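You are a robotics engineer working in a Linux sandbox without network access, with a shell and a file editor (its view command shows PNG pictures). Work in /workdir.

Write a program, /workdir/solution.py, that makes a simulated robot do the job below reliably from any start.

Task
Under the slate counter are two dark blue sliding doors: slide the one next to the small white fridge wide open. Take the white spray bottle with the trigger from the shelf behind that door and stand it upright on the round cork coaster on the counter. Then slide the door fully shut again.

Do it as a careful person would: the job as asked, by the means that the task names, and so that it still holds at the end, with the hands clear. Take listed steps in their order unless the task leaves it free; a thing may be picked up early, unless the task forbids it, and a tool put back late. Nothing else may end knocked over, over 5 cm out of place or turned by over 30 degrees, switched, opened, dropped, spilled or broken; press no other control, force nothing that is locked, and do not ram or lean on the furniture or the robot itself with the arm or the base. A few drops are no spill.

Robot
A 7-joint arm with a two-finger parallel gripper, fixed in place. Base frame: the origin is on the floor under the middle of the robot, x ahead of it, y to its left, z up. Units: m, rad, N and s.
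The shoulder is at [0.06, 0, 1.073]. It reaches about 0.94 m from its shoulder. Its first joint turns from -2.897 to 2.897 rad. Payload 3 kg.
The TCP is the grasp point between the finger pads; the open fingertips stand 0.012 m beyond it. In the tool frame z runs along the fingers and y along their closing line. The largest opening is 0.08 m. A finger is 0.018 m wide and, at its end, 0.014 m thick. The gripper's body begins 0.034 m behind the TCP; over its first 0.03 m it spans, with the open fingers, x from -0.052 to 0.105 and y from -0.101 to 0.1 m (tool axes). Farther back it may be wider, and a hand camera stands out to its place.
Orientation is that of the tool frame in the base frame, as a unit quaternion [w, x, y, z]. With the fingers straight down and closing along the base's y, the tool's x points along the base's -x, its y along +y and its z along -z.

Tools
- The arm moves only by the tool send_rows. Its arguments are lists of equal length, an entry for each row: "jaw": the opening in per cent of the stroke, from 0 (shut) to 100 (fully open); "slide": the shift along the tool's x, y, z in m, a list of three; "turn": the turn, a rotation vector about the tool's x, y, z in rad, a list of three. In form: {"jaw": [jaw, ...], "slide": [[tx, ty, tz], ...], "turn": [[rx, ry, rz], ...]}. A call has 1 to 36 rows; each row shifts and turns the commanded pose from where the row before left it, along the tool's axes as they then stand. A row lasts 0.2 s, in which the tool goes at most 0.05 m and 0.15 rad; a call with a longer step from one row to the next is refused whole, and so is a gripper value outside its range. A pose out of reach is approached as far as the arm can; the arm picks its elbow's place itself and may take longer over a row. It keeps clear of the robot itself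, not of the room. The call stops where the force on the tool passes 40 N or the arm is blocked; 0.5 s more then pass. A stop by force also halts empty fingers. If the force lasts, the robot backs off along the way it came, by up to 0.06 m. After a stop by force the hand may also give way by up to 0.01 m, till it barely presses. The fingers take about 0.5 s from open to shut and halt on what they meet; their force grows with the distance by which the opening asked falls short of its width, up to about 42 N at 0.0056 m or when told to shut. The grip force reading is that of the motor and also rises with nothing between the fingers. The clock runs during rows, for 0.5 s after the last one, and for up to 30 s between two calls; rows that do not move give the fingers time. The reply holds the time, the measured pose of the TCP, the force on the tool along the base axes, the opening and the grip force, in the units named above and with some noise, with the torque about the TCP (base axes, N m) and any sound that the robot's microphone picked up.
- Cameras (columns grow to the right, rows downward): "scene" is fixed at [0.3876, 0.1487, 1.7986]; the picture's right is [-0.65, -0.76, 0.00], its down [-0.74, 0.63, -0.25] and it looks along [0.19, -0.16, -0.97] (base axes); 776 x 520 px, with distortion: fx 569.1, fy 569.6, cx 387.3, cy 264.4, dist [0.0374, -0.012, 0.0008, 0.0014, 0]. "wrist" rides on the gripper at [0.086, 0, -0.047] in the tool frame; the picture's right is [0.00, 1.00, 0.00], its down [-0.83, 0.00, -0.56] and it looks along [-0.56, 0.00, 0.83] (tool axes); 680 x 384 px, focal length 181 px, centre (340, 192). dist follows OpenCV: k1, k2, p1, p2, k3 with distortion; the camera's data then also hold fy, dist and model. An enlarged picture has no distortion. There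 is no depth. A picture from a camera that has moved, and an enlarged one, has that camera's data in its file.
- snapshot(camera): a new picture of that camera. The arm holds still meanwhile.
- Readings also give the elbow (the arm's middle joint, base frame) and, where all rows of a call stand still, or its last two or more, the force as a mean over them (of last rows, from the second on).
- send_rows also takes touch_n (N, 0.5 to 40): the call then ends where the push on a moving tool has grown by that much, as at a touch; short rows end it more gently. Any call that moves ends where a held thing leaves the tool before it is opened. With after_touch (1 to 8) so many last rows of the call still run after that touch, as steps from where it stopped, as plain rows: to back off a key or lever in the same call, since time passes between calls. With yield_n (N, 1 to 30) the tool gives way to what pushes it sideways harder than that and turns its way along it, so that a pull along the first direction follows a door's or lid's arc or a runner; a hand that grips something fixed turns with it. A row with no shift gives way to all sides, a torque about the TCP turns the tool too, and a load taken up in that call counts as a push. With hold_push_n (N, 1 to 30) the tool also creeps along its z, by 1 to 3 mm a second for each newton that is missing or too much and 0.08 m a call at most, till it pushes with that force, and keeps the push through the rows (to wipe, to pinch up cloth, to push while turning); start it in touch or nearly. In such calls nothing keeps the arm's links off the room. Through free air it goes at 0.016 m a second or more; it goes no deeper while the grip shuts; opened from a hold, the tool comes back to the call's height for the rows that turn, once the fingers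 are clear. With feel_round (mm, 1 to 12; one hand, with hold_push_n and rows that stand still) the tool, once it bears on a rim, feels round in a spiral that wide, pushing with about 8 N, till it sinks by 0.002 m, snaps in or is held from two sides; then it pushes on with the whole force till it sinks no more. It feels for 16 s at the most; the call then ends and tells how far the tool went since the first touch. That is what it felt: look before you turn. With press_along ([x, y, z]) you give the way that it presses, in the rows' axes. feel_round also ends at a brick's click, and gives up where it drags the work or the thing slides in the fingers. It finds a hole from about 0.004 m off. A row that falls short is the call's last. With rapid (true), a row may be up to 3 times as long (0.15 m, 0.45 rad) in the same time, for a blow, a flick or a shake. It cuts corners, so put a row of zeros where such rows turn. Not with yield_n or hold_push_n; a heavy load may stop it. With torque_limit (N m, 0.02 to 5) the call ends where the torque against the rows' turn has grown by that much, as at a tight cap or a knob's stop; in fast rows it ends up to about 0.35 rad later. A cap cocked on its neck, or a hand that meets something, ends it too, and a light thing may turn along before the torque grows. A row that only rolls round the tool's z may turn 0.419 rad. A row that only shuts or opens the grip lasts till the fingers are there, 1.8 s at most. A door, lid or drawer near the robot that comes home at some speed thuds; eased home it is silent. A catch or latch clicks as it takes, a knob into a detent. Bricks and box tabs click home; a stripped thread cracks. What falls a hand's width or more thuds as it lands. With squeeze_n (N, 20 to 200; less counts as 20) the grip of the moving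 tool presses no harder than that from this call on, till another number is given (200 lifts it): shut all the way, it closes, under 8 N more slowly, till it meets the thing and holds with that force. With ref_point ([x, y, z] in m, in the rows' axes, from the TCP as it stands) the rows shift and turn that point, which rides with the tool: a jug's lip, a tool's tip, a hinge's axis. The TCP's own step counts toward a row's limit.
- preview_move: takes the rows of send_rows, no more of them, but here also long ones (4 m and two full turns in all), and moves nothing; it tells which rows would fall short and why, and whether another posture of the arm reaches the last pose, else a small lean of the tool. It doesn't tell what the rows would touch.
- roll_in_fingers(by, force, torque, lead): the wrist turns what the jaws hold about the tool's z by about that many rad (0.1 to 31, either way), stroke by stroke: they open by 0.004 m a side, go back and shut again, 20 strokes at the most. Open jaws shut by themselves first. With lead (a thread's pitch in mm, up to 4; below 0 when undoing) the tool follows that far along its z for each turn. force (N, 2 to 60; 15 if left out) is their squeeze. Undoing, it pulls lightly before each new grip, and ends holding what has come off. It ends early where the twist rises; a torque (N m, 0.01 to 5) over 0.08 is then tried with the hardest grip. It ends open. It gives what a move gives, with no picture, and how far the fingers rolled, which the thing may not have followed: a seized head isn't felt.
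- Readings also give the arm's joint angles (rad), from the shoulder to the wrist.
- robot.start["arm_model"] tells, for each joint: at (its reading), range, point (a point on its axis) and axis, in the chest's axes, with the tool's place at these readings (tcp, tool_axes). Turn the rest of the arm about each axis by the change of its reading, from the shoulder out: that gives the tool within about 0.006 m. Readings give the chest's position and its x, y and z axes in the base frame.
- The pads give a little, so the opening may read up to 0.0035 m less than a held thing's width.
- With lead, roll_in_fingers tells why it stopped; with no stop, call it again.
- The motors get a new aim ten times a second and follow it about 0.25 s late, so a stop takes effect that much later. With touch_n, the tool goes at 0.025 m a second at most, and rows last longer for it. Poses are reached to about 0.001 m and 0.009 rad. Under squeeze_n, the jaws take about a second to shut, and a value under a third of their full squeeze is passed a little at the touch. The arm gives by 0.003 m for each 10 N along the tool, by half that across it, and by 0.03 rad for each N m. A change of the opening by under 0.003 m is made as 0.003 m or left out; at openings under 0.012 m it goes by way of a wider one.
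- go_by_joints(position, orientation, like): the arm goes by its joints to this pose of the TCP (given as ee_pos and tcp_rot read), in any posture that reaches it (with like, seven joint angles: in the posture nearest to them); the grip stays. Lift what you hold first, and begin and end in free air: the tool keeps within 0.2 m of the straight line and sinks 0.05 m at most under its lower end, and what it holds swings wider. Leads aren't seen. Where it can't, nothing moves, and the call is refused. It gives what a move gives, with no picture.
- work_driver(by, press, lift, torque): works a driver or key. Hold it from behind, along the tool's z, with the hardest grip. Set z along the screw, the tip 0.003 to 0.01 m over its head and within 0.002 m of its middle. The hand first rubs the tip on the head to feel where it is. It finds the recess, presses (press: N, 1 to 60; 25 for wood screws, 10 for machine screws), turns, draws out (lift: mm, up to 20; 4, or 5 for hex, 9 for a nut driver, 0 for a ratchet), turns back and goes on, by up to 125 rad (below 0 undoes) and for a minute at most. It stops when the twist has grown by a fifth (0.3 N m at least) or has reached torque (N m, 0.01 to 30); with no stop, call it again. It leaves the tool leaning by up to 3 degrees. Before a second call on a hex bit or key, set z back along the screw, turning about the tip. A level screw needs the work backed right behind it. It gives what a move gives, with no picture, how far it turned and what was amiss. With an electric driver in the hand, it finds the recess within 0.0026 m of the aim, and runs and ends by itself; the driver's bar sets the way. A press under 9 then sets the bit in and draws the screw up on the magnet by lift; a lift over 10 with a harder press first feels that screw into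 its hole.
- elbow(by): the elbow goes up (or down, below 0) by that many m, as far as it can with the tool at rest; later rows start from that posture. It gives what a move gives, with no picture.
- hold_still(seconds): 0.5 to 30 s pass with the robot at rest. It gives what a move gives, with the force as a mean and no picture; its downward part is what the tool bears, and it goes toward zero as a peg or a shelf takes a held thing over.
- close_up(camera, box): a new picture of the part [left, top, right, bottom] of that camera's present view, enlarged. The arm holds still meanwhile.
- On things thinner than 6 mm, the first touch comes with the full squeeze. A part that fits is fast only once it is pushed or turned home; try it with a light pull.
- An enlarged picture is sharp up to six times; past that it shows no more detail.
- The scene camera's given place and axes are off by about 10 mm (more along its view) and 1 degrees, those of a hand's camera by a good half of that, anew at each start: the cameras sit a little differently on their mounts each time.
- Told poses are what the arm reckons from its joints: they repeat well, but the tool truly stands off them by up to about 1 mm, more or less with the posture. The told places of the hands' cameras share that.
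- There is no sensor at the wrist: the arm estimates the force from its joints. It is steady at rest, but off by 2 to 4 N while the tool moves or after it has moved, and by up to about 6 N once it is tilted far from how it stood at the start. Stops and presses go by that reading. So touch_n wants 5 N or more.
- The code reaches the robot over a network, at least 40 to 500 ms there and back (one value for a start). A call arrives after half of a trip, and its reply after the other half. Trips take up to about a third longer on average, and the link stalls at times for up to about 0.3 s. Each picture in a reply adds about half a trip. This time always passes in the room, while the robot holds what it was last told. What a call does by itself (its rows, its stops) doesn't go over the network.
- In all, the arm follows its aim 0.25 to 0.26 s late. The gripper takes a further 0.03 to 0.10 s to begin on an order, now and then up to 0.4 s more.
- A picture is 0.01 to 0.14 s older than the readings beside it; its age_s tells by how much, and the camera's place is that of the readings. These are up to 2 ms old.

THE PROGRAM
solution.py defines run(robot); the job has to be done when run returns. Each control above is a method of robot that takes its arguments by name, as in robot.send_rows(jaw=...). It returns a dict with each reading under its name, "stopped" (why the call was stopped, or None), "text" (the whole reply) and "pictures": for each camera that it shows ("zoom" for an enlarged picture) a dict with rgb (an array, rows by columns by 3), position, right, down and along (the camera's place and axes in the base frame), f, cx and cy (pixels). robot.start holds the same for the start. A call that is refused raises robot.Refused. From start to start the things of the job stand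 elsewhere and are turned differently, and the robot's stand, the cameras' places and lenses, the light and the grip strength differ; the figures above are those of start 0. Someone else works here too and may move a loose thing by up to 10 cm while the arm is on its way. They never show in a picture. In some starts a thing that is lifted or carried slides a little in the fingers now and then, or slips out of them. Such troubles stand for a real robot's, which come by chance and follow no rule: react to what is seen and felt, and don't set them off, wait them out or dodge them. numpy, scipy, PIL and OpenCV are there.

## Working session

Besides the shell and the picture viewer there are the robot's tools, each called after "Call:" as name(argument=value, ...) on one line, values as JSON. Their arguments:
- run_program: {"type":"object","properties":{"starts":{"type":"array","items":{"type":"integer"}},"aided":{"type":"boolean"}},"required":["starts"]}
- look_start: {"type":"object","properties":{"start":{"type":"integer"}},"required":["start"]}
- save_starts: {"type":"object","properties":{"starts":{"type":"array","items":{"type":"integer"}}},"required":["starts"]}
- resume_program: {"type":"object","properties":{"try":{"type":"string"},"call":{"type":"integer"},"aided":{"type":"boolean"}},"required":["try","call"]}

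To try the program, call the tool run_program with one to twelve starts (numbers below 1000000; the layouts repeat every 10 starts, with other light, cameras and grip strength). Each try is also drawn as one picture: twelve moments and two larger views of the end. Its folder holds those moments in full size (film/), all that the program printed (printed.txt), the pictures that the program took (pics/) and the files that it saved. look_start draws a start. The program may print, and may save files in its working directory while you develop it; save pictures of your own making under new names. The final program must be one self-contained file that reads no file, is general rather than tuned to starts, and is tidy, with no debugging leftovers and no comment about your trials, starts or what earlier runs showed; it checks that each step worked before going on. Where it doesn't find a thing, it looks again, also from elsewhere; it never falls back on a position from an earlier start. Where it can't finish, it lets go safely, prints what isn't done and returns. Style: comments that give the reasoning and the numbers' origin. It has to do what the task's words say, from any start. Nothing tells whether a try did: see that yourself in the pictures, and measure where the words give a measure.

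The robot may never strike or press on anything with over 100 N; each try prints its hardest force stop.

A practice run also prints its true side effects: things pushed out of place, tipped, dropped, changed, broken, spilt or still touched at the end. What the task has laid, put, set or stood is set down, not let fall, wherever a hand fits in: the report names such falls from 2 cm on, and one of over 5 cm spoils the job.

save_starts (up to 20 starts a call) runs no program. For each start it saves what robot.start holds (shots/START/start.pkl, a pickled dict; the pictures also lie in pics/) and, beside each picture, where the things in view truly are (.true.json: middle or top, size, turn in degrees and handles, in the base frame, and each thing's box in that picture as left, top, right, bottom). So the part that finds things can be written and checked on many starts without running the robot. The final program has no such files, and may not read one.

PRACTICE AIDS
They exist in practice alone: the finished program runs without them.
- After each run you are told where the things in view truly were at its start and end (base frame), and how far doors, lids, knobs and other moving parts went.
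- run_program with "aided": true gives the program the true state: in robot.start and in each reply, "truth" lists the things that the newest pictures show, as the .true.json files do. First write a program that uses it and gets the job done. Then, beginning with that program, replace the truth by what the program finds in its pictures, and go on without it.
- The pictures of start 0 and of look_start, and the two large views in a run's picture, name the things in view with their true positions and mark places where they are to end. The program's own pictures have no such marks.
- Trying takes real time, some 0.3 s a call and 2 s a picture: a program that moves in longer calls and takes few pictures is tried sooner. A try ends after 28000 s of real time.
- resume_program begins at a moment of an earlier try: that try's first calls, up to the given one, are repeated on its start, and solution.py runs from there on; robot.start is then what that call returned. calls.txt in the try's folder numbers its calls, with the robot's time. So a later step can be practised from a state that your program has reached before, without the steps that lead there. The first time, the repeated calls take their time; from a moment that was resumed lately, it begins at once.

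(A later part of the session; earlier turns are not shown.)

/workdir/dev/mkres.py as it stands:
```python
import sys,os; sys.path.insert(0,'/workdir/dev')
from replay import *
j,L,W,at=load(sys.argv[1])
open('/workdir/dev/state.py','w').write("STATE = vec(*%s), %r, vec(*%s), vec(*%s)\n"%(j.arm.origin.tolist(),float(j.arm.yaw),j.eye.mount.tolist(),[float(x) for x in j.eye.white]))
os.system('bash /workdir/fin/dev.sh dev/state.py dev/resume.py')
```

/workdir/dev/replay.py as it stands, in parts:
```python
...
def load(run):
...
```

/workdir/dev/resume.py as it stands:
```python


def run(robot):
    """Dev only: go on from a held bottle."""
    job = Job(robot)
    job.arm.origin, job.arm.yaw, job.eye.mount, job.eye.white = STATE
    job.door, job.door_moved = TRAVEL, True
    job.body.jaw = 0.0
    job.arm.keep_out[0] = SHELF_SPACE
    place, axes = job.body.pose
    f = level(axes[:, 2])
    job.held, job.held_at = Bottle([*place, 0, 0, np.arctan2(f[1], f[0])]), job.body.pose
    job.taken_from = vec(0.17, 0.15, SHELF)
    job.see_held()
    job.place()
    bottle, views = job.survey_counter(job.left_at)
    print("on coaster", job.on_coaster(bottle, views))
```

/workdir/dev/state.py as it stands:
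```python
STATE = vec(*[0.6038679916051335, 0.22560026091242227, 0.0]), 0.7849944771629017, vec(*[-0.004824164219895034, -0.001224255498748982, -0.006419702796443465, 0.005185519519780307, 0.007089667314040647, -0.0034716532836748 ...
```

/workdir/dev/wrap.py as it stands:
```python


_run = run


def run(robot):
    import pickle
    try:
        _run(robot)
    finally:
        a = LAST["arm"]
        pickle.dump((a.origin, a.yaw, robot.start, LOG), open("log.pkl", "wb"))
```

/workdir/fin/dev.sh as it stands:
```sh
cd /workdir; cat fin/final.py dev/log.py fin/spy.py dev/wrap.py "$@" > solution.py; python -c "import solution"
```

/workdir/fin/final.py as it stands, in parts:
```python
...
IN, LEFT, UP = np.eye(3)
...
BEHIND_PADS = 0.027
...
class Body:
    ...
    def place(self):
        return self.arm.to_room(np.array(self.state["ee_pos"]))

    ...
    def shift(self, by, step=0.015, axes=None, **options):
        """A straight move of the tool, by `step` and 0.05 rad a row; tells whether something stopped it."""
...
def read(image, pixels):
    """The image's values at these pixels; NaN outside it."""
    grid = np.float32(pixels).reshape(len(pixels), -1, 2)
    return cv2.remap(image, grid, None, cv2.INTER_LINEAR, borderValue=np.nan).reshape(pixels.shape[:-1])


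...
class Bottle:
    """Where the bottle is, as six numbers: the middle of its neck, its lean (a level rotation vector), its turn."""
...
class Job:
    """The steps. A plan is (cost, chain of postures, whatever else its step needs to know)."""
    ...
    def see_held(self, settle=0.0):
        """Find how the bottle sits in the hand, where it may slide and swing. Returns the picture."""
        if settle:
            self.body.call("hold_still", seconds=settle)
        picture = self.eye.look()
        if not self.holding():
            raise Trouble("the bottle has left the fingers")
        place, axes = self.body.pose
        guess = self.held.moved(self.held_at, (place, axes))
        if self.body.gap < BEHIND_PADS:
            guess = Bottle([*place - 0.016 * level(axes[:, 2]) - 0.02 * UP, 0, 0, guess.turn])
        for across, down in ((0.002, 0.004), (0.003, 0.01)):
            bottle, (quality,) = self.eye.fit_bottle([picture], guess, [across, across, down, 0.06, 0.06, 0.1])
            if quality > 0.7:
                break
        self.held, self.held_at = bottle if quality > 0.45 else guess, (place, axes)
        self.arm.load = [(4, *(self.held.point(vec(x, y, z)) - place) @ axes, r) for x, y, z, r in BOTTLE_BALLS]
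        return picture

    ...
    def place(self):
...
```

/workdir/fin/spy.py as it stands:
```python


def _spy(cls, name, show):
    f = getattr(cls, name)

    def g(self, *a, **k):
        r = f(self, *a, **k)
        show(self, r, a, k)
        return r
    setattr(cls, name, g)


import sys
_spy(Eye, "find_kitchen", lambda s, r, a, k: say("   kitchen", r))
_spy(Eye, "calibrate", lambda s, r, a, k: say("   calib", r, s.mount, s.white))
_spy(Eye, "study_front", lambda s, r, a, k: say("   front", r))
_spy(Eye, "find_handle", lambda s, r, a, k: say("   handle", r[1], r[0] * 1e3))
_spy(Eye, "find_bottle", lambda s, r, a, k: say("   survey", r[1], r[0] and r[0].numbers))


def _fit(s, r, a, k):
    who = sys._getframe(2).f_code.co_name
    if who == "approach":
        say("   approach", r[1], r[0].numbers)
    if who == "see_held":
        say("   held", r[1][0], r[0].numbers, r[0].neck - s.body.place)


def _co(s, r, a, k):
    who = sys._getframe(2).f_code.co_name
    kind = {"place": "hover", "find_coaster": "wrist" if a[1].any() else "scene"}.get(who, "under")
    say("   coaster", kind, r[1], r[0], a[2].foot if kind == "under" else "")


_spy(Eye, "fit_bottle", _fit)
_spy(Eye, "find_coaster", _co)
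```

```bash
cd /workdir; grep -i -h "thud" runs/029_*/trace.txt | cut -c330-900; for k in 120 121 122 123 124 125 126 127 128 129 130 131; do echo "== $k"; grep -B1 "touch_n': 10" runs/029_start$k/trace.txt | sed 's/q \[[^]]*\]//; s/: the force on.*along as the tool//' | tail -3 | cut -c1-200; done
```

```text
== 120
115 send_ro 159.7 [-0.0083  0.0158  0.6143] F [-2.4  6.6 -0.9] gap 0.0119 ff 32.0  cl 0.086 sl 0.06 {}  
116 send_ro 164.5 [-0.0082 -0.0005  0.6144] F [-0.8 -0.7 -2.2] gap 0.0119 ff 32.3  cl 0.081 sl 0.05 {'touch_n': 10} stopped in row 21 got ['heard: thud']
117 send_ro 166.0 [-0.0082 -0.0005  0.6144] F [-0.8 -0.2 -2.1] gap 0.0119 ff 32.0  cl 0.081 sl 0.05 {'touch_n': 10} stopped in row 5 got 
== 121
134 send_ro 185.3 [-0.0078  0.0156  0.5605] F [4.3 7.1 4.5] gap 0.0119 ff 43.4  cl 0.088 sl 0.18 {}  
135 send_ro 189.8 [-0.0081 -0.0001  0.5605] F [3.1 4.2 4.1] gap 0.0119 ff 43.0  cl 0.083 sl 0.16 {'touch_n': 10} stopped in row 20 got 
136 send_ro 191.7 [-0.0081 -0.0001  0.5605] F [3.8 5.5 5.3] gap 0.0119 ff 43.6  cl 0.083 sl 0.16 {'touch_n': 10} stopped in row 6 got 
== 122
108 send_ro 166.6 [-0.0075  0.0186  0.6158] F [-2.5  8.3 -2.4] gap 0.0120 ff 27.0  cl 0.059 sl 0.37 {}  
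109 send_ro 172.4 [-0.0076 -0.0001  0.616 ] F [-1.2  2.9 -2.3] gap 0.0120 ff 26.6  cl 0.046 sl 0.36 {'touch_n': 10} stopped in row 25 got 
110 send_ro 174.5 [-0.0076 -0.0001  0.616 ] F [-0.9  2.8 -1.9] gap 0.0120 ff 27.3  cl 0.047 sl 0.36 {'touch_n': 10} stopped in row 7 got 
== 123
140 send_ro 221.2 [-0.0086  0.0146  0.6152] F [0.1 7.5 4.8] gap 0.0120 ff 24.0  cl 0.087 sl 0.32 {}  
141 send_ro 226.1 [-0.0085 -0.0002  0.6151] F [4.1 3.9 2.4] gap 0.0120 ff 24.5  cl 0.082 sl 0.31 {'touch_n': 10} stopped in row 21 got ['heard: thud']
142 send_ro 227.8 [-0.0085 -0.0001  0.6151] F [4.2 4.6 1.9] gap 0.0120 ff 24.4  cl 0.082 sl 0.31 {'touch_n': 10} stopped in row 5 got 
== 124
118 send_ro 178.7 [-0.0082  0.0146  0.6151] F [-2.2  6.4  1.6] gap 0.0119 ff 26.5  cl 0.087 sl 0.04 {}  
119 send_ro 182.7 [-0.0082  0.0006  0.615 ] F [1.2 0.7 0.3] gap 0.0119 ff 25.5  cl 0.083 sl 0.03 {'touch_n': 10} stopped in row 17 got 
120 send_ro 184.4 [-0.0082  0.0006  0.615 ] F [1.2 1.5 0.3] gap 0.0119 ff 26.0  cl 0.083 sl 0.03 {'touch_n': 10} stopped in row 5 got 
== 125
144 send_ro 207.4 [-0.0084  0.0167  0.6154] F [0.4 5.5 3. ] gap 0.0120 ff 28.2  cl 0.088 sl 0.03 {}  
145 send_ro 212.5 [-0.0085 -0.0001  0.6152] F [2.8 0.8 1. ] gap 0.0120 ff 28.3  cl 0.084 sl 0.01 {'touch_n': 10} stopped in row 22 got 
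146 send_ro 214.1 [-0.0085 -0.0001  0.6152] F [2.9 1.2 1.2] gap 0.0120 ff 28.2  cl 0.084 sl 0.01 {'touch_n': 10} stopped in row 5 got 
== 126
122 send_ro 180.4 [-0.008   0.0147  0.6145] F [-0.4 10.8  0.2] gap 0.0120 ff 28.7  cl 0.086 sl 0.11 {}  
123 send_ro 185.3 [-0.0081 -0.0005  0.6145] F [ 0.8  4.  -0.2] gap 0.0120 ff 29.3  cl 0.081 sl 0.10 {'touch_n': 10} stopped in row 22 got ['heard: thud']
124 send_ro 187.3 [-0.0081 -0.0005  0.6145] F [ 0.9  4.3 -0.4] gap 0.0120 ff 29.6  cl 0.081 sl 0.10 {'touch_n': 10} stopped in row 7 got 
== 127
108 send_ro 163.3 [-0.0084  0.0147  0.615 ] F [-1.1  9.1 -2.3] gap 0.0120 ff 36.0  cl 0.087 sl 0.04 {}  
109 send_ro 167.9 [-0.0083 -0.0003  0.6149] F [ 0.8  3.  -2.2] gap 0.0119 ff 35.8  cl 0.084 sl 0.05 {'touch_n': 10} stopped in row 20 got 
110 send_ro 169.7 [-0.0083 -0.0002  0.6149] F [ 1.   3.2 -2.3] gap 0.0119 ff 36.4  cl 0.084 sl 0.05 {'touch_n': 10} stopped in row 6 got 
== 128
139 send_ro 214.4 [-0.0086  0.0147  0.6155] F [-2.1  1.1  1.7] gap 0.0121 ff 43.5  cl 0.088 sl 0.08 {}  
140 send_ro 218.8 [-0.0086  0.0006  0.6157] F [-2.  -2.5  0.3] gap 0.0121 ff 43.7  cl 0.084 sl 0.07 {'touch_n': 10} stopped in row 19 got 
141 send_ro 220.4 [-0.0086  0.0006  0.6157] F [-2.1 -2.2  0.6] gap 0.0121 ff 44.2  cl 0.084 sl 0.07 {'touch_n': 10} stopped in row 5 got 
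== 129
111 send_ro 182.2 [-0.0079  0.0176  0.6153] F [3.3 2.4 2.9] gap 0.0120 ff 24.6  cl 0.090 sl 0.05 {}  
112 send_ro 187.6 [-0.0081 -0.0011  0.6151] F [ 3.9 -1.1  1.6] gap 0.0120 ff 25.4  cl 0.083 sl 0.03 {'touch_n': 10} stopped in row 23 got 
113 send_ro 189.3 [-0.0081 -0.0011  0.6151] F [ 3.9 -0.9  1.9] gap 0.0120 ff 25.1  cl 0.083 sl 0.03 {'touch_n': 10} stopped in row 5 got 
== 130
121 send_ro 204.7 [-0.0083  0.0185  0.615 ] F [-0.3  7.2  1. ] gap 0.0119 ff 42.9  cl 0.089 sl 0.05 {}  
122 send_ro 210.0 [-0.008   0.0002  0.615 ] F [ 1.5  1.1 -0.1] gap 0.0119 ff 43.1  cl 0.083 sl 0.02 {'touch_n': 10} stopped in row 22 got 
123 send_ro 211.8 [-0.008   0.0002  0.615 ] F [1.7 1.4 0.2] gap 0.0119 ff 42.5  cl 0.084 sl 0.02 {'touch_n': 10} stopped in row 5 got 
== 131
150 send_ro 250.4 [-0.0078  0.015   0.5602] F [ 2.  12.7  3. ] gap 0.0120 ff 38.0  cl 0.087 sl 0.18 {}  
151 send_ro 255.4 [-0.008  -0.0003  0.5602] F [0.9 5.8 3.1] gap 0.0120 ff 37.9  cl 0.084 sl 0.17 {'touch_n': 10} stopped in row 20 got 
152 send_ro 257.4 [-0.008  -0.0003  0.5602] F [0.9 4.9 3. ] gap 0.0120 ff 38.3  cl 0.083 sl 0.17 {'touch_n': 10} stopped in row 5 got 
```

```bash
cd /workdir; for k in 120 123 126; do echo == $k; tail -12 runs/029_start$k/calls.txt; done
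```

```text
== 120
111 154.4 s send_rows
112 155.2 s go_by_joints
113 156.8 s send_rows
114 158.3 s send_rows
115 159.7 s send_rows
116 164.5 s send_rows
117 166.0 s send_rows
118 166.8 s go_by_joints
119 168.3 s send_rows
120 169.8 s send_rows
121 169.9 s snapshot
122 171.2 s go_by_joints
== 123
136 214.8 s go_by_joints
137 216.5 s send_rows
138 218.2 s send_rows
139 219.9 s send_rows
140 221.2 s send_rows
141 226.1 s send_rows
142 227.8 s send_rows
143 228.8 s go_by_joints
144 230.4 s send_rows
145 231.9 s send_rows
146 232.1 s snapshot
147 233.8 s go_by_joints
== 126
118 174.8 s go_by_joints
119 176.4 s send_rows
120 177.3 s go_by_joints
121 179.0 s send_rows
122 180.4 s send_rows
123 185.3 s send_rows
124 187.3 s send_rows
125 188.2 s go_by_joints
126 189.8 s send_rows
127 191.3 s send_rows
128 191.4 s snapshot
129 192.9 s go_by_joints
```

```bash
cd /workdir; cat > dev/ease.py <<'E'


def run(robot):
    """Dev only: ease the door home at half the speed."""
    job = Job(robot)
    job.arm.origin, job.arm.yaw, job.eye.mount, job.eye.white = STATE
    body = job.body
    body.jaw = 0.0
    for _ in range(4):
        before = body.place[1]
        touched = body.shift(-0.018 * LEFT, 0.0005, touch_n=10)
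        print(touched, body.place[1], body.force, [l for l in body.state["text"].split("\n") if "hear" in l])
        if touched and abs(body.place[1] - before) < 0.002:
            break
E
python dev/mkres.py 029_start120 >/dev/null; bash fin/dev.sh dev/state.py dev/ease.py
```

```text
(no output)
```

Call:
resume_program(try="029_start120", call=115)

```text
start 120: the program ran to its end; ended at 170 s after 2 calls; force stops 0; side effects: counter right door is still touched; picture: runs/030_start120/film.png
truly, at the start (base frame, m): shelf cupboard sliding door middle [0.658, 0.07, 0.441], slid to 0.0 (shut 0.0, open 0.54); cork coaster middle [0.733, 0.03, 0.913], turned 102.0 degrees
truly, at the end (base frame, m): shelf cupboard sliding door middle [0.658, 0.07, 0.441], slid to -0.0 (shut 0.0, open 0.54); desengordurante bottle middle [0.737, 0.034, 1.051], turned -113.0 degrees; cork coaster middle [0.733, 0.03, 0.913], turned 102.0 degrees; small fridge door middle [0.655, -0.556, 0.451], turned to 0.0 degrees (shut 0.0, open 112.0)
truly, parts that move: shelf cupboard sliding door slides from 0 (shut) to 540 (open) mm: 0 at the start, 0 to 540 on the way, -0 at the end; small fridge door turns from 0 (shut) to 112 (open) degrees: 0 at the start, 0 to 0 on the way, 0 at the end; sink cupboard sliding door slides from 0 (shut) to 540 (open) mm: 0 at the start, 0 to 0 on the way, 0 at the end
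False -0.0006167338371203381 [-4.4 11.6 -1.4] ['heard: thud']
True -0.0006167338371203381 [-0.5  0.6 -1.9] []
```

```bash
cd /workdir; python dev/mkres.py 029_start123 >/dev/null; bash fin/dev.sh dev/state.py dev/ease.py
```

```text
(no output)
```

Call:
resume_program(try="029_start123", call=140)

```text
start 123: the program ran to its end; ended at 231 s after 2 calls; force stops 0; side effects: counter right door is still touched; picture: runs/031_start123/film.png
truly, at the start (base frame, m): shelf cupboard sliding door middle [0.708, -0.08, 0.441], slid to 0.0 (shut 0.0, open 0.54); cork coaster middle [0.85, -0.11, 0.913], turned -2.0 degrees
truly, at the end (base frame, m): shelf cupboard sliding door middle [0.708, -0.08, 0.441], slid to -0.0 (shut 0.0, open 0.54); desengordurante bottle middle [0.858, -0.111, 1.051], turned -126.0 degrees; cork coaster middle [0.85, -0.11, 0.913], turned -1.0 degrees; small fridge door middle [0.705, -0.706, 0.451], turned to 0.0 degrees (shut 0.0, open 112.0)
truly, parts that move: shelf cupboard sliding door slides from 0 (shut) to 540 (open) mm: 0 at the start, 0 to 540 on the way, -0 at the end; small fridge door turns from 0 (shut) to 112 (open) degrees: 0 at the start, 0 to 0 on the way, 0 at the end; sink cupboard sliding door slides from 0 (shut) to 540 (open) mm: 0 at the start, 0 to 0 on the way, 0 at the end
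False -0.0003942014552476994 [-2.3944 14.7009  7.7   ] ['heard: thud']
True -0.0003942014552476994 [3.0024 6.3989 2.9   ] []
```

```bash
cd /workdir; python dev/mkres.py 029_start126 >/dev/null; bash fin/dev.sh dev/state.py dev/ease.py
```

```text
(no output)
```

Call:
resume_program(try="029_start126", call=122)

```text
start 126: the program ran to its end; ended at 191 s after 2 calls; force stops 0; side effects: counter right door is still touched; picture: runs/032_start126/film.png
truly, at the start (base frame, m): shelf cupboard sliding door middle [0.381, 0.551, 0.441], slid to 0.0 (shut 0.0, open 0.54); cork coaster middle [0.472, 0.641, 0.913], turned 113.0 degrees; lid middle [0.389, 0.912, 1.143], turned -65.0 degrees
truly, at the end (base frame, m): shelf cupboard sliding door middle [0.381, 0.551, 0.441], slid to 0.0 (shut 0.0, open 0.54); desengordurante bottle middle [0.478, 0.646, 1.051], turned -66.0 degrees; cork coaster middle [0.472, 0.641, 0.913], turned 113.0 degrees; small fridge door middle [0.821, 0.106, 0.451], turned to 0.0 degrees (shut 0.0, open 112.0)
truly, parts that move: shelf cupboard sliding door slides from 0 (shut) to 540 (open) mm: 0 at the start, 0 to 540 on the way, 0 at the end; small fridge door turns from 0 (shut) to 112 (open) degrees: 0 at the start, 0 to 0 on the way, 0 at the end; sink cupboard sliding door slides from 0 (shut) to 540 (open) mm: 0 at the start, 0 to 0 on the way, 0 at the end
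False -0.0006835602432501872 [-3.1865 16.7576 -1.2   ] []
True -0.0006835602432501872 [ 0.4227  5.9398 -2.4   ] []
```

```bash
cd /workdir; cat dev/cov.py; for d in 0 1 2 3 4 5 6 7 8 9; do python - <<E
import pickle,numpy as np
o,y,s,L=pickle.load(open('runs/029_start12$d/log.pkl','rb'))
c,sn=np.cos(y),np.sin(y)
sh=np.array(s['chest position'])+s['arm_model']['point'][0]-o
print($d, round(np.degrees(y),1), np.round([c*sh[0]+sn*sh[1],-sn*sh[0]+c*sh[1],sh[2]],3))
E
done
```

```text
import sys,pickle,time; sys.path.insert(0,'/workdir')
import solution as S, numpy as np
from solution import *
STANDS=[(0,-0.578,0.218),(45,-0.496,0.374),(-45,-0.497,-0.038),(0,-0.628,0.367),None,(0,-0.628,0.269),(42,-0.603,0.096),None,(45,-0.546,0.224),(0,-0.579,0.267)]
class R:
    start=pickle.load(open('/workdir/shots/0/start.pkl','rb'))
class Got(Exception): pass
def mk(st):
    j=Job(R); a=j.arm; a.yaw=deg(st[0]); a.origin=(a.shoulder-rz(a.yaw)@vec(st[1],st[2],0))*vec(1,1,0)
    def tr(plans):
        raise Got(plans)
    j.travel=tr; j.body.grip=lambda g:None
    return j
def code(j,b):
    if j.plan_neck(b): return 'N'
    try: j.draw_nearer(b,[])
    except Got as g: return 'd' if g.args[0] else '.'
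if __name__=='__main__':
  for k in eval(sys.argv[1]):
    j=mk(STANDS[k]); print('layout',k,'rows u .15 .19 .23 .27 .30; cols v .18 .14 .10 .07')
    for u in (0.15,0.19,0.23,0.27,0.30):
        print('  ',u,' '.join(code(j,Bottle([u,v,SHELF+NECK,0,0,0])) for v in (0.18,0.14,0.10,0.07)),flush=True)
0 0.0 [-0.578  0.217  1.073]
1 45.0 [-0.497  0.376  1.073]
2 -45.2 [-0.494 -0.039  1.073]
3 0.0 [-0.628  0.368  1.073]
4 0.0 [-0.579  0.219  1.073]
5 0.0 [-0.629  0.269  1.073]
6 45.0 [-0.597  0.125  1.073]
7 0.0 [-0.578  0.218  1.073]
8 45.0 [-0.546  0.226  1.073]
9 -0.0 [-0.579  0.267  1.073]
```

```bash
cd /workdir; bash fin/dev.sh; nproc; for k in 0 1 2 3 5 6 8 9; do (OMP_NUM_THREADS=1 timeout 550 python dev/cov.py "[$k]" > /tmp/cov$k.txt 2>&1 &) ; done; sleep 200; cat /tmp/cov?.txt
```

```text
2
layout 0 rows u .15 .19 .23 .27 .30; cols v .18 .14 .10 .07
   0.15 N N N N
   0.19 N N N N
   0.23 N N N N
   0.27 d d d d
layout 1 rows u .15 .19 .23 .27 .30; cols v .18 .14 .10 .07
   0.15 N N N N
   0.19 N N N N
   0.23 N N N N
layout 2 rows u .15 .19 .23 .27 .30; cols v .18 .14 .10 .07
   0.15 N N N N
   0.19 N N N N
   0.23 N N N N
   0.27 . . . .
   0.3 . . . .
layout 3 rows u .15 .19 .23 .27 .30; cols v .18 .14 .10 .07
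   0.15 N N N d
   0.19 d d d d
layout 5 rows u .15 .19 .23 .27 .30; cols v .18 .14 .10 .07
   0.15 N N N N
   0.19 N N d d
   0.23 d d d .
layout 6 rows u .15 .19 .23 .27 .30; cols v .18 .14 .10 .07
   0.15 N N N N
   0.19 N N N N
   0.23 d d d d
   0.27 . . . .
layout 8 rows u .15 .19 .23 .27 .30; cols v .18 .14 .10 .07
   0.15 N N N N
   0.19 N N N N
   0.23 N N N N
   0.27 . d d d
layout 9 rows u .15 .19 .23 .27 .30; cols v .18 .14 .10 .07
   0.15 N N N N
   0.19 N N N N
   0.23 N N d d
   0.27 d d d d
```

```bash
cd /workdir; pkill -f dev/cov.py; python - <<'E'
p='fin/final.py'; s=open(p).read()
def rep(a,b):
    global s
    assert s.count(a)==1,(a,s.count(a))
    s=s.replace(a,b)
rep('''        """Find how the bottle sits in the hand, where it may slide and swing. Returns the picture."""
''','''        """Find how the bottle sits in the hand, where it may slide and swing. Returns the picture.

        After a long move it swings like a pendulum, about once a second; `settle` s bring it to hang plumb.
        """
''')
rep('''        if self.body.gap < BEHIND_PADS:
            guess = Bottle(''','''        if self.body.gap < BEHIND_PADS:  # start from the middle of where it can hang there
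            guess = Bottle(''')
rep('''        for across, down in ((0.002, 0.004), (0.003, 0.01)):
''','''        for across, down in ((0.002, 0.004), (0.003, 0.01)):  # a slide is mostly downwards
''')
rep('''        self.held, self.held_at = bottle if quality > 0.45 else guess, (place, axes)
''','''        # In the hand's own shade the teal may not show; then the fingers' gap has to vouch for the guess.
        self.held, self.held_at = bottle if quality > 0.45 else guess, (place, axes)
''')
open(p,'w').write(s)
E
awk 'length>120' fin/final.py; bash fin/dev.sh
```

```text
(no output)
```

Call:
run_program(starts=[48210,7351,90412,26683,51834,3375,68946,14207,83558,39769,777703,420015])

```text
start 48210: the program ran to its end; ended at 207 s after 120 calls; force stops 0; side effects: none; picture: runs/033_start48210/film.png
truly, at the start (base frame, m): shelf cupboard sliding door middle [0.659, 0.07, 0.441], slid to 0.0 (shut 0.0, open 0.54); cork coaster middle [0.733, 0.03, 0.913], turned 102.0 degrees
truly, at the end (base frame, m): shelf cupboard sliding door middle [0.659, 0.07, 0.441], slid to 0.0 (shut 0.0, open 0.54); desengordurante bottle middle [0.74, 0.03, 1.051], turned -115.0 degrees; cork coaster middle [0.733, 0.03, 0.913], turned 102.0 degrees; small fridge door middle [0.655, -0.556, 0.451], turned to 0.0 degrees (shut 0.0, open 112.0)
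truly, parts that move: shelf cupboard sliding door slides from 0 (shut) to 540 (open) mm: 0 at the start, 0 to 540 on the way, 0 at the end; small fridge door turns from 0 (shut) to 112 (open) degrees: 0 at the start, 0 to 0 on the way, 0 at the end; sink cupboard sliding door slides from 0 (shut) to 540 (open) mm: 0 at the start, 0 to 0 on the way, 0 at the end; desengordurante bottle trigger turns from 0 (shut) to 20 (open) degrees: -0 at the start, -0 to -0 on the way, -0 at the end
Done: the bottle stands on the coaster and the door is shut.

start 7351: the program ran to its end; ended at 239 s after 147 calls; force stops 0; side effects: none; picture: runs/033_start7351/film.png
truly, at the start (base frame, m): shelf cupboard sliding door middle [0.487, 0.303, 0.441], slid to 0.0 (shut 0.0, open 0.54); cork coaster middle [0.623, 0.392, 0.913], turned 115.0 degrees
truly, at the end (base frame, m): shelf cupboard sliding door middle [0.487, 0.303, 0.441], slid to 0.0 (shut 0.0, open 0.54); desengordurante bottle middle [0.628, 0.399, 1.051], turned -83.0 degrees; cork coaster middle [0.623, 0.393, 0.913], turned 115.0 degrees; small fridge door middle [0.927, -0.142, 0.451], turned to 0.0 degrees (shut 0.0, open 112.0)
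truly, parts that move: shelf cupboard sliding door slides from 0 (shut) to 540 (open) mm: 0 at the start, 0 to 540 on the way, 0 at the end; small fridge door turns from 0 (shut) to 112 (open) degrees: 0 at the start, 0 to 0 on the way, 0 at the end; sink cupboard sliding door slides from 0 (shut) to 540 (open) mm: 0 at the start, 0 to 0 on the way, 0 at the end; desengordurante bottle trigger turns from 0 (shut) to 20 (open) degrees: -0 at the start, -0 to -0 on the way, -0 at the end
Done: the bottle stands on the coaster and the door is shut.

start 90412: the program ran to its end; ended at 166 s after 118 calls; force stops 0; side effects: none; picture: runs/033_start90412/film.png
truly, at the start (base frame, m): shelf cupboard sliding door middle [0.657, -0.133, 0.441], slid to 0.0 (shut 0.0, open 0.54); cork coaster middle [0.767, -0.264, 0.913], turned -152.0 degrees
truly, at the end (base frame, m): shelf cupboard sliding door middle [0.657, -0.133, 0.441], slid to 0.0 (shut 0.0, open 0.54); desengordurante bottle middle [0.774, -0.269, 1.051], turned -155.0 degrees; cork coaster middle [0.766, -0.264, 0.913], turned -152.0 degrees
truly, parts that move: shelf cupboard sliding door slides from 0 (shut) to 540 (open) mm: 0 at the start, 0 to 540 on the way, 0 at the end; small fridge door turns from 0 (shut) to 112 (open) degrees: 0 at the start, 0 to 0 on the way, 0 at the end; sink cupboard sliding door slides from 0 (shut) to 540 (open) mm: 0 at the start, 0 to 0 on the way, 0 at the end; desengordurante bottle trigger turns from 0 (shut) to 20 (open) degrees: -0 at the start, -0 to -0 on the way, -0 at the end
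Done: the bottle stands on the coaster and the door is shut.

start 26683: the program ran to its end; ended at 253 s after 161 calls; force stops 0; side effects: none; picture: runs/033_start26683/film.png
truly, at the start (base frame, m): shelf cupboard sliding door middle [0.708, -0.08, 0.441], slid to 0.0 (shut 0.0, open 0.54); cork coaster middle [0.85, -0.11, 0.913], turned -2.0 degrees
truly, at the end (base frame, m): shelf cupboard sliding door middle [0.708, -0.08, 0.441], slid to -0.0 (shut 0.0, open 0.54); desengordurante bottle middle [0.855, -0.108, 1.051], turned -130.0 degrees; cork coaster middle [0.85, -0.11, 0.913], turned -2.0 degrees; small fridge door middle [0.705, -0.706, 0.451], turned to 0.0 degrees (shut 0.0, open 112.0)
truly, parts that move: shelf cupboard sliding door slides from 0 (shut) to 540 (open) mm: 0 at the start, 0 to 540 on the way, -0 at the end; small fridge door turns from 0 (shut) to 112 (open) degrees: 0 at the start, 0 to 0 on the way, 0 at the end; sink cupboard sliding door slides from 0 (shut) to 540 (open) mm: 0 at the start, 0 to 0 on the way, 0 at the end; desengordurante bottle trigger turns from 0 (shut) to 20 (open) degrees: -0 at the start, -0 to -0 on the way, -0 at the end
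Done: the bottle stands on the coaster and the door is shut.

start 51834: the program ran to its end; ended at 212 s after 121 calls; force stops 0; side effects: none; picture: runs/033_start51834/film.png
truly, at the start (base frame, m): shelf cupboard sliding door middle [0.659, 0.07, 0.441], slid to 0.0 (shut 0.0, open 0.54); cork coaster middle [0.774, 0.034, 0.913], turned 170.0 degrees
truly, at the end (base frame, m): shelf cupboard sliding door middle [0.659, 0.07, 0.441], slid to -0.0 (shut 0.0, open 0.54); desengordurante bottle middle [0.781, 0.037, 1.051], turned -112.0 degrees; cork coaster middle [0.774, 0.034, 0.913], turned 170.0 degrees; small fridge door middle [0.655, -0.556, 0.451], turned to 0.0 degrees (shut 0.0, open 112.0)
truly, parts that move: shelf cupboard sliding door slides from 0 (shut) to 540 (open) mm: 0 at the start, 0 to 540 on the way, -0 at the end; small fridge door turns from 0 (shut) to 112 (open) degrees: 0 at the start, 0 to 0 on the way, 0 at the end; sink cupboard sliding door slides from 0 (shut) to 540 (open) mm: 0 at the start, 0 to 0 on the way, 0 at the end; desengordurante bottle trigger turns from 0 (shut) to 20 (open) degrees: -0 at the start, -0 to -0 on the way, -0 at the end
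Done: the bottle stands on the coaster and the door is shut.

start 3375: the program ran to its end; ended at 225 s after 144 calls; force stops 1, the hardest at 46 N; side effects: degreaser is still touched; picture: runs/033_start3375/film.png
truly, at the start (base frame, m): shelf cupboard sliding door middle [0.708, 0.02, 0.441], slid to 0.0 (shut 0.0, open 0.54); cork coaster middle [0.777, 0.018, 0.913], turned 123.0 degrees
truly, at the end (base frame, m): shelf cupboard sliding door middle [0.708, 0.56, 0.441], slid to 0.54 (shut 0.0, open 0.54); desengordurante bottle middle [0.666, 0.127, 1.045], turned -106.0 degrees; cork coaster middle [0.777, 0.018, 0.913], turned 123.0 degrees; desengordurante bottle trigger middle [0.673, 0.162, 1.136], turned to -0.0 degrees (shut 0.0, open 20.0); lid middle [0.97, 0.27, 1.143], turned -110.0 degrees; dish soap bottle middle [0.97, 0.27, 1.029], turned -110.0 degrees; salt crock lid middle [1.06, 0.07, 1.025], turned 180.0 degrees; salt crock middle [1.06, 0.07, 0.945], turned 180.0 degrees; small basket middle [1.06, -0.1, 0.985], turned 180.0 degrees
truly, parts that move: shelf cupboard sliding door slides from 0 (shut) to 540 (open) mm: 0 at the start, 0 to 540 on the way, 540 at the end; small fridge door turns from 0 (shut) to 112 (open) degrees: 0 at the start, 0 to 0 on the way, 0 at the end; sink cupboard sliding door slides from 0 (shut) to 540 (open) mm: 0 at the start, 0 to 0 on the way, 0 at the end; desengordurante bottle trigger turns from 0 (shut) to 20 (open) degrees: -0 at the start, -0 to -0 on the way, -0 at the end
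Not done: stand the bottle on the coaster, slide the door shut, take the hand well clear (the arm did not get to its posture (the force on the tool passed its limit at 46 N (the readings are from after the stop); the commanded pose is now the measured one)).

start 68946: the program ran to its end; ended at 196 s after 135 calls; force stops 0; side effects: none; picture: runs/033_start68946/film.png
truly, at the start (base frame, m): shelf cupboard sliding door middle [0.381, 0.551, 0.441], slid to 0.0 (shut 0.0, open 0.54); cork coaster middle [0.472, 0.641, 0.913], turned 113.0 degrees
truly, at the end (base frame, m): shelf cupboard sliding door middle [0.381, 0.551, 0.441], slid to -0.0 (shut 0.0, open 0.54); desengordurante bottle middle [0.477, 0.647, 1.051], turned -58.0 degrees; cork coaster middle [0.472, 0.641, 0.913], turned 113.0 degrees; small fridge door middle [0.821, 0.106, 0.451], turned to 0.0 degrees (shut 0.0, open 112.0)
truly, parts that move: shelf cupboard sliding door slides from 0 (shut) to 540 (open) mm: 0 at the start, 0 to 540 on the way, -0 at the end; small fridge door turns from 0 (shut) to 112 (open) degrees: 0 at the start, 0 to 0 on the way, 0 at the end; sink cupboard sliding door slides from 0 (shut) to 540 (open) mm: 0 at the start, 0 to 0 on the way, 0 at the end; desengordurante bottle trigger turns from 0 (shut) to 20 (open) degrees: -0 at the start, -0 to -0 on the way, -0 at the end
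Done: the bottle stands on the coaster and the door is shut.

start 14207: the program ran to its end; ended at 183 s after 116 calls; force stops 0; side effects: none; picture: runs/033_start14207/film.png
truly, at the start (base frame, m): shelf cupboard sliding door middle [0.659, 0.07, 0.441], slid to 0.0 (shut 0.0, open 0.54); cork coaster middle [0.81, 0.033, 0.913], turned 4.0 degrees
truly, at the end (base frame, m): shelf cupboard sliding door middle [0.659, 0.07, 0.441], slid to 0.0 (shut 0.0, open 0.54); desengordurante bottle middle [0.813, 0.035, 1.051], turned -100.0 degrees; cork coaster middle [0.81, 0.033, 0.913], turned 4.0 degrees; small fridge door middle [0.655, -0.556, 0.451], turned to 0.0 degrees (shut 0.0, open 112.0)
truly, parts that move: shelf cupboard sliding door slides from 0 (shut) to 540 (open) mm: 0 at the start, 0 to 540 on the way, 0 at the end; small fridge door turns from 0 (shut) to 112 (open) degrees: 0 at the start, 0 to 0 on the way, 0 at the end; sink cupboard sliding door slides from 0 (shut) to 540 (open) mm: 0 at the start, 0 to 0 on the way, 0 at the end; desengordurante bottle trigger turns from 0 (shut) to 20 (open) degrees: -0 at the start, -0 to -0 on the way, -0 at the end
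Done: the bottle stands on the coaster and the door is shut.

start 83558: the program ran to its end; ended at 291 s after 154 calls; force stops 0; side effects: none; picture: runs/033_start83558/film.png
truly, at the start (base frame, m): shelf cupboard sliding door middle [0.416, 0.444, 0.441], slid to 0.0 (shut 0.0, open 0.54); cork coaster middle [0.557, 0.539, 0.913], turned 98.0 degrees
truly, at the end (base frame, m): shelf cupboard sliding door middle [0.416, 0.444, 0.441], slid to 0.0 (shut 0.0, open 0.54); desengordurante bottle middle [0.56, 0.539, 1.051], turned -69.0 degrees; cork coaster middle [0.557, 0.539, 0.913], turned 98.0 degrees; small fridge door middle [0.856, 0.0, 0.451], turned to 0.0 degrees (shut 0.0, open 112.0)
truly, parts that move: shelf cupboard sliding door slides from 0 (shut) to 540 (open) mm: 0 at the start, 0 to 540 on the way, 0 at the end; small fridge door turns from 0 (shut) to 112 (open) degrees: 0 at the start, 0 to 0 on the way, 0 at the end; sink cupboard sliding door slides from 0 (shut) to 540 (open) mm: 0 at the start, 0 to 0 on the way, 0 at the end; desengordurante bottle trigger turns from 0 (shut) to 20 (open) degrees: -0 at the start, -0 to -0 on the way, -0 at the end; sink tap lever turns from 0 (shut) to 70 (open) degrees: 0 at the start, 0 to 0 on the way, 0 at the end
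Done: the bottle stands on the coaster and the door is shut.

start 39769: the program ran to its end; ended at 177 s after 86 calls; force stops 1, the hardest at 40 N; side effects: degreaser is still touched; degreaser trigger is still touched; picture: runs/033_start39769/film.png
truly, at the start (base frame, m): shelf cupboard sliding door middle [0.658, 0.02, 0.441], slid to 0.0 (shut 0.0, open 0.54); cork coaster middle [0.829, -0.01, 0.913], turned -53.0 degrees
truly, at the end (base frame, m): shelf cupboard sliding door middle [0.658, 0.56, 0.441], slid to 0.54 (shut 0.0, open 0.54); desengordurante bottle middle [0.805, 0.012, 1.046], turned -117.0 degrees; desengordurante bottle trigger middle [0.846, 0.032, 1.132], turned to -0.0 degrees (shut 0.0, open 20.0); salt crock lid middle [1.01, 0.07, 1.025], turned 180.0 degrees; small basket middle [1.01, -0.1, 0.985], turned 180.0 degrees; salt crock middle [1.01, 0.07, 0.945], turned 180.0 degrees; lid middle [0.92, 0.27, 1.143], turned -110.0 degrees; dish soap bottle middle [0.92, 0.27, 1.029], turned -110.0 degrees; vinegar bottle middle [1.09, 0.3, 1.01], turned -110.0 degrees
truly, parts that move: shelf cupboard sliding door slides from 0 (shut) to 540 (open) mm: 0 at the start, 0 to 540 on the way, 540 at the end; small fridge door turns from 0 (shut) to 112 (open) degrees: 0 at the start, 0 to 0 on the way, 0 at the end; sink cupboard sliding door slides from 0 (shut) to 540 (open) mm: 0 at the start, 0 to 0 on the way, 0 at the end; desengordurante bottle trigger turns from 0 (shut) to 20 (open) degrees: -0 at the start, -0 to -0 on the way, -0 at the end
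Trying again: the arm did not get to its posture (the force on the tool passed its limit at 40 N (the readings are from after the stop); the commanded pose is now the measured one)
Trying again: no free way was found
Trying again: the hand did not get to its place
Not done: stand the bottle on the coaster, slide the door shut, take the hand well clear (the bottle could not be set down on the coaster).
The bottle could not be put back: the place is out of the arm's reach

start 777703: the program ran to its end; ended at 247 s after 167 calls; force stops 0; side effects: none; picture: runs/033_start777703/film.png
truly, at the start (base frame, m): shelf cupboard sliding door middle [0.708, -0.08, 0.441], slid to 0.0 (shut 0.0, open 0.54); cork coaster middle [0.85, -0.11, 0.913], turned -1.0 degrees
truly, at the end (base frame, m): shelf cupboard sliding door middle [0.708, -0.08, 0.441], slid to 0.0 (shut 0.0, open 0.54); desengordurante bottle middle [0.859, -0.109, 1.051], turned -127.0 degrees; cork coaster middle [0.85, -0.11, 0.913], turned -1.0 degrees; small fridge door middle [0.705, -0.706, 0.451], turned to 0.0 degrees (shut 0.0, open 112.0)
truly, parts that move: shelf cupboard sliding door slides from 0 (shut) to 540 (open) mm: 0 at the start, 0 to 540 on the way, 0 at the end; small fridge door turns from 0 (shut) to 112 (open) degrees: 0 at the start, 0 to 0 on the way, 0 at the end; sink cupboard sliding door slides from 0 (shut) to 540 (open) mm: 0 at the start, 0 to 0 on the way, 0 at the end; desengordurante bottle trigger turns from 0 (shut) to 20 (open) degrees: -0 at the start, -0 to -0 on the way, -0 at the end
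Done: the bottle stands on the coaster and the door is shut.

start 420015: the program ran to its end; ended at 268 s after 155 calls; force stops 0; side effects: none; picture: runs/033_start420015/film.png
truly, at the start (base frame, m): shelf cupboard sliding door middle [0.708, 0.02, 0.441], slid to 0.0 (shut 0.0, open 0.54); cork coaster middle [0.777, 0.018, 0.913], turned 123.0 degrees
truly, at the end (base frame, m): shelf cupboard sliding door middle [0.708, 0.02, 0.441], slid to 0.0 (shut 0.0, open 0.54); desengordurante bottle middle [0.782, 0.017, 1.051], turned -142.0 degrees; cork coaster middle [0.777, 0.018, 0.913], turned 123.0 degrees
truly, parts that move: shelf cupboard sliding door slides from 0 (shut) to 540 (open) mm: 0 at the start, 0 to 540 on the way, 0 at the end; small fridge door turns from 0 (shut) to 112 (open) degrees: 0 at the start, 0 to 0 on the way, 0 at the end; sink cupboard sliding door slides from 0 (shut) to 540 (open) mm: 0 at the start, 0 to 0 on the way, 0 at the end; desengordurante bottle trigger turns from 0 (shut) to 20 (open) degrees: -0 at the start, -0 to -0 on the way, -0 at the end
Done: the bottle stands on the coaster and the door is shut.
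```

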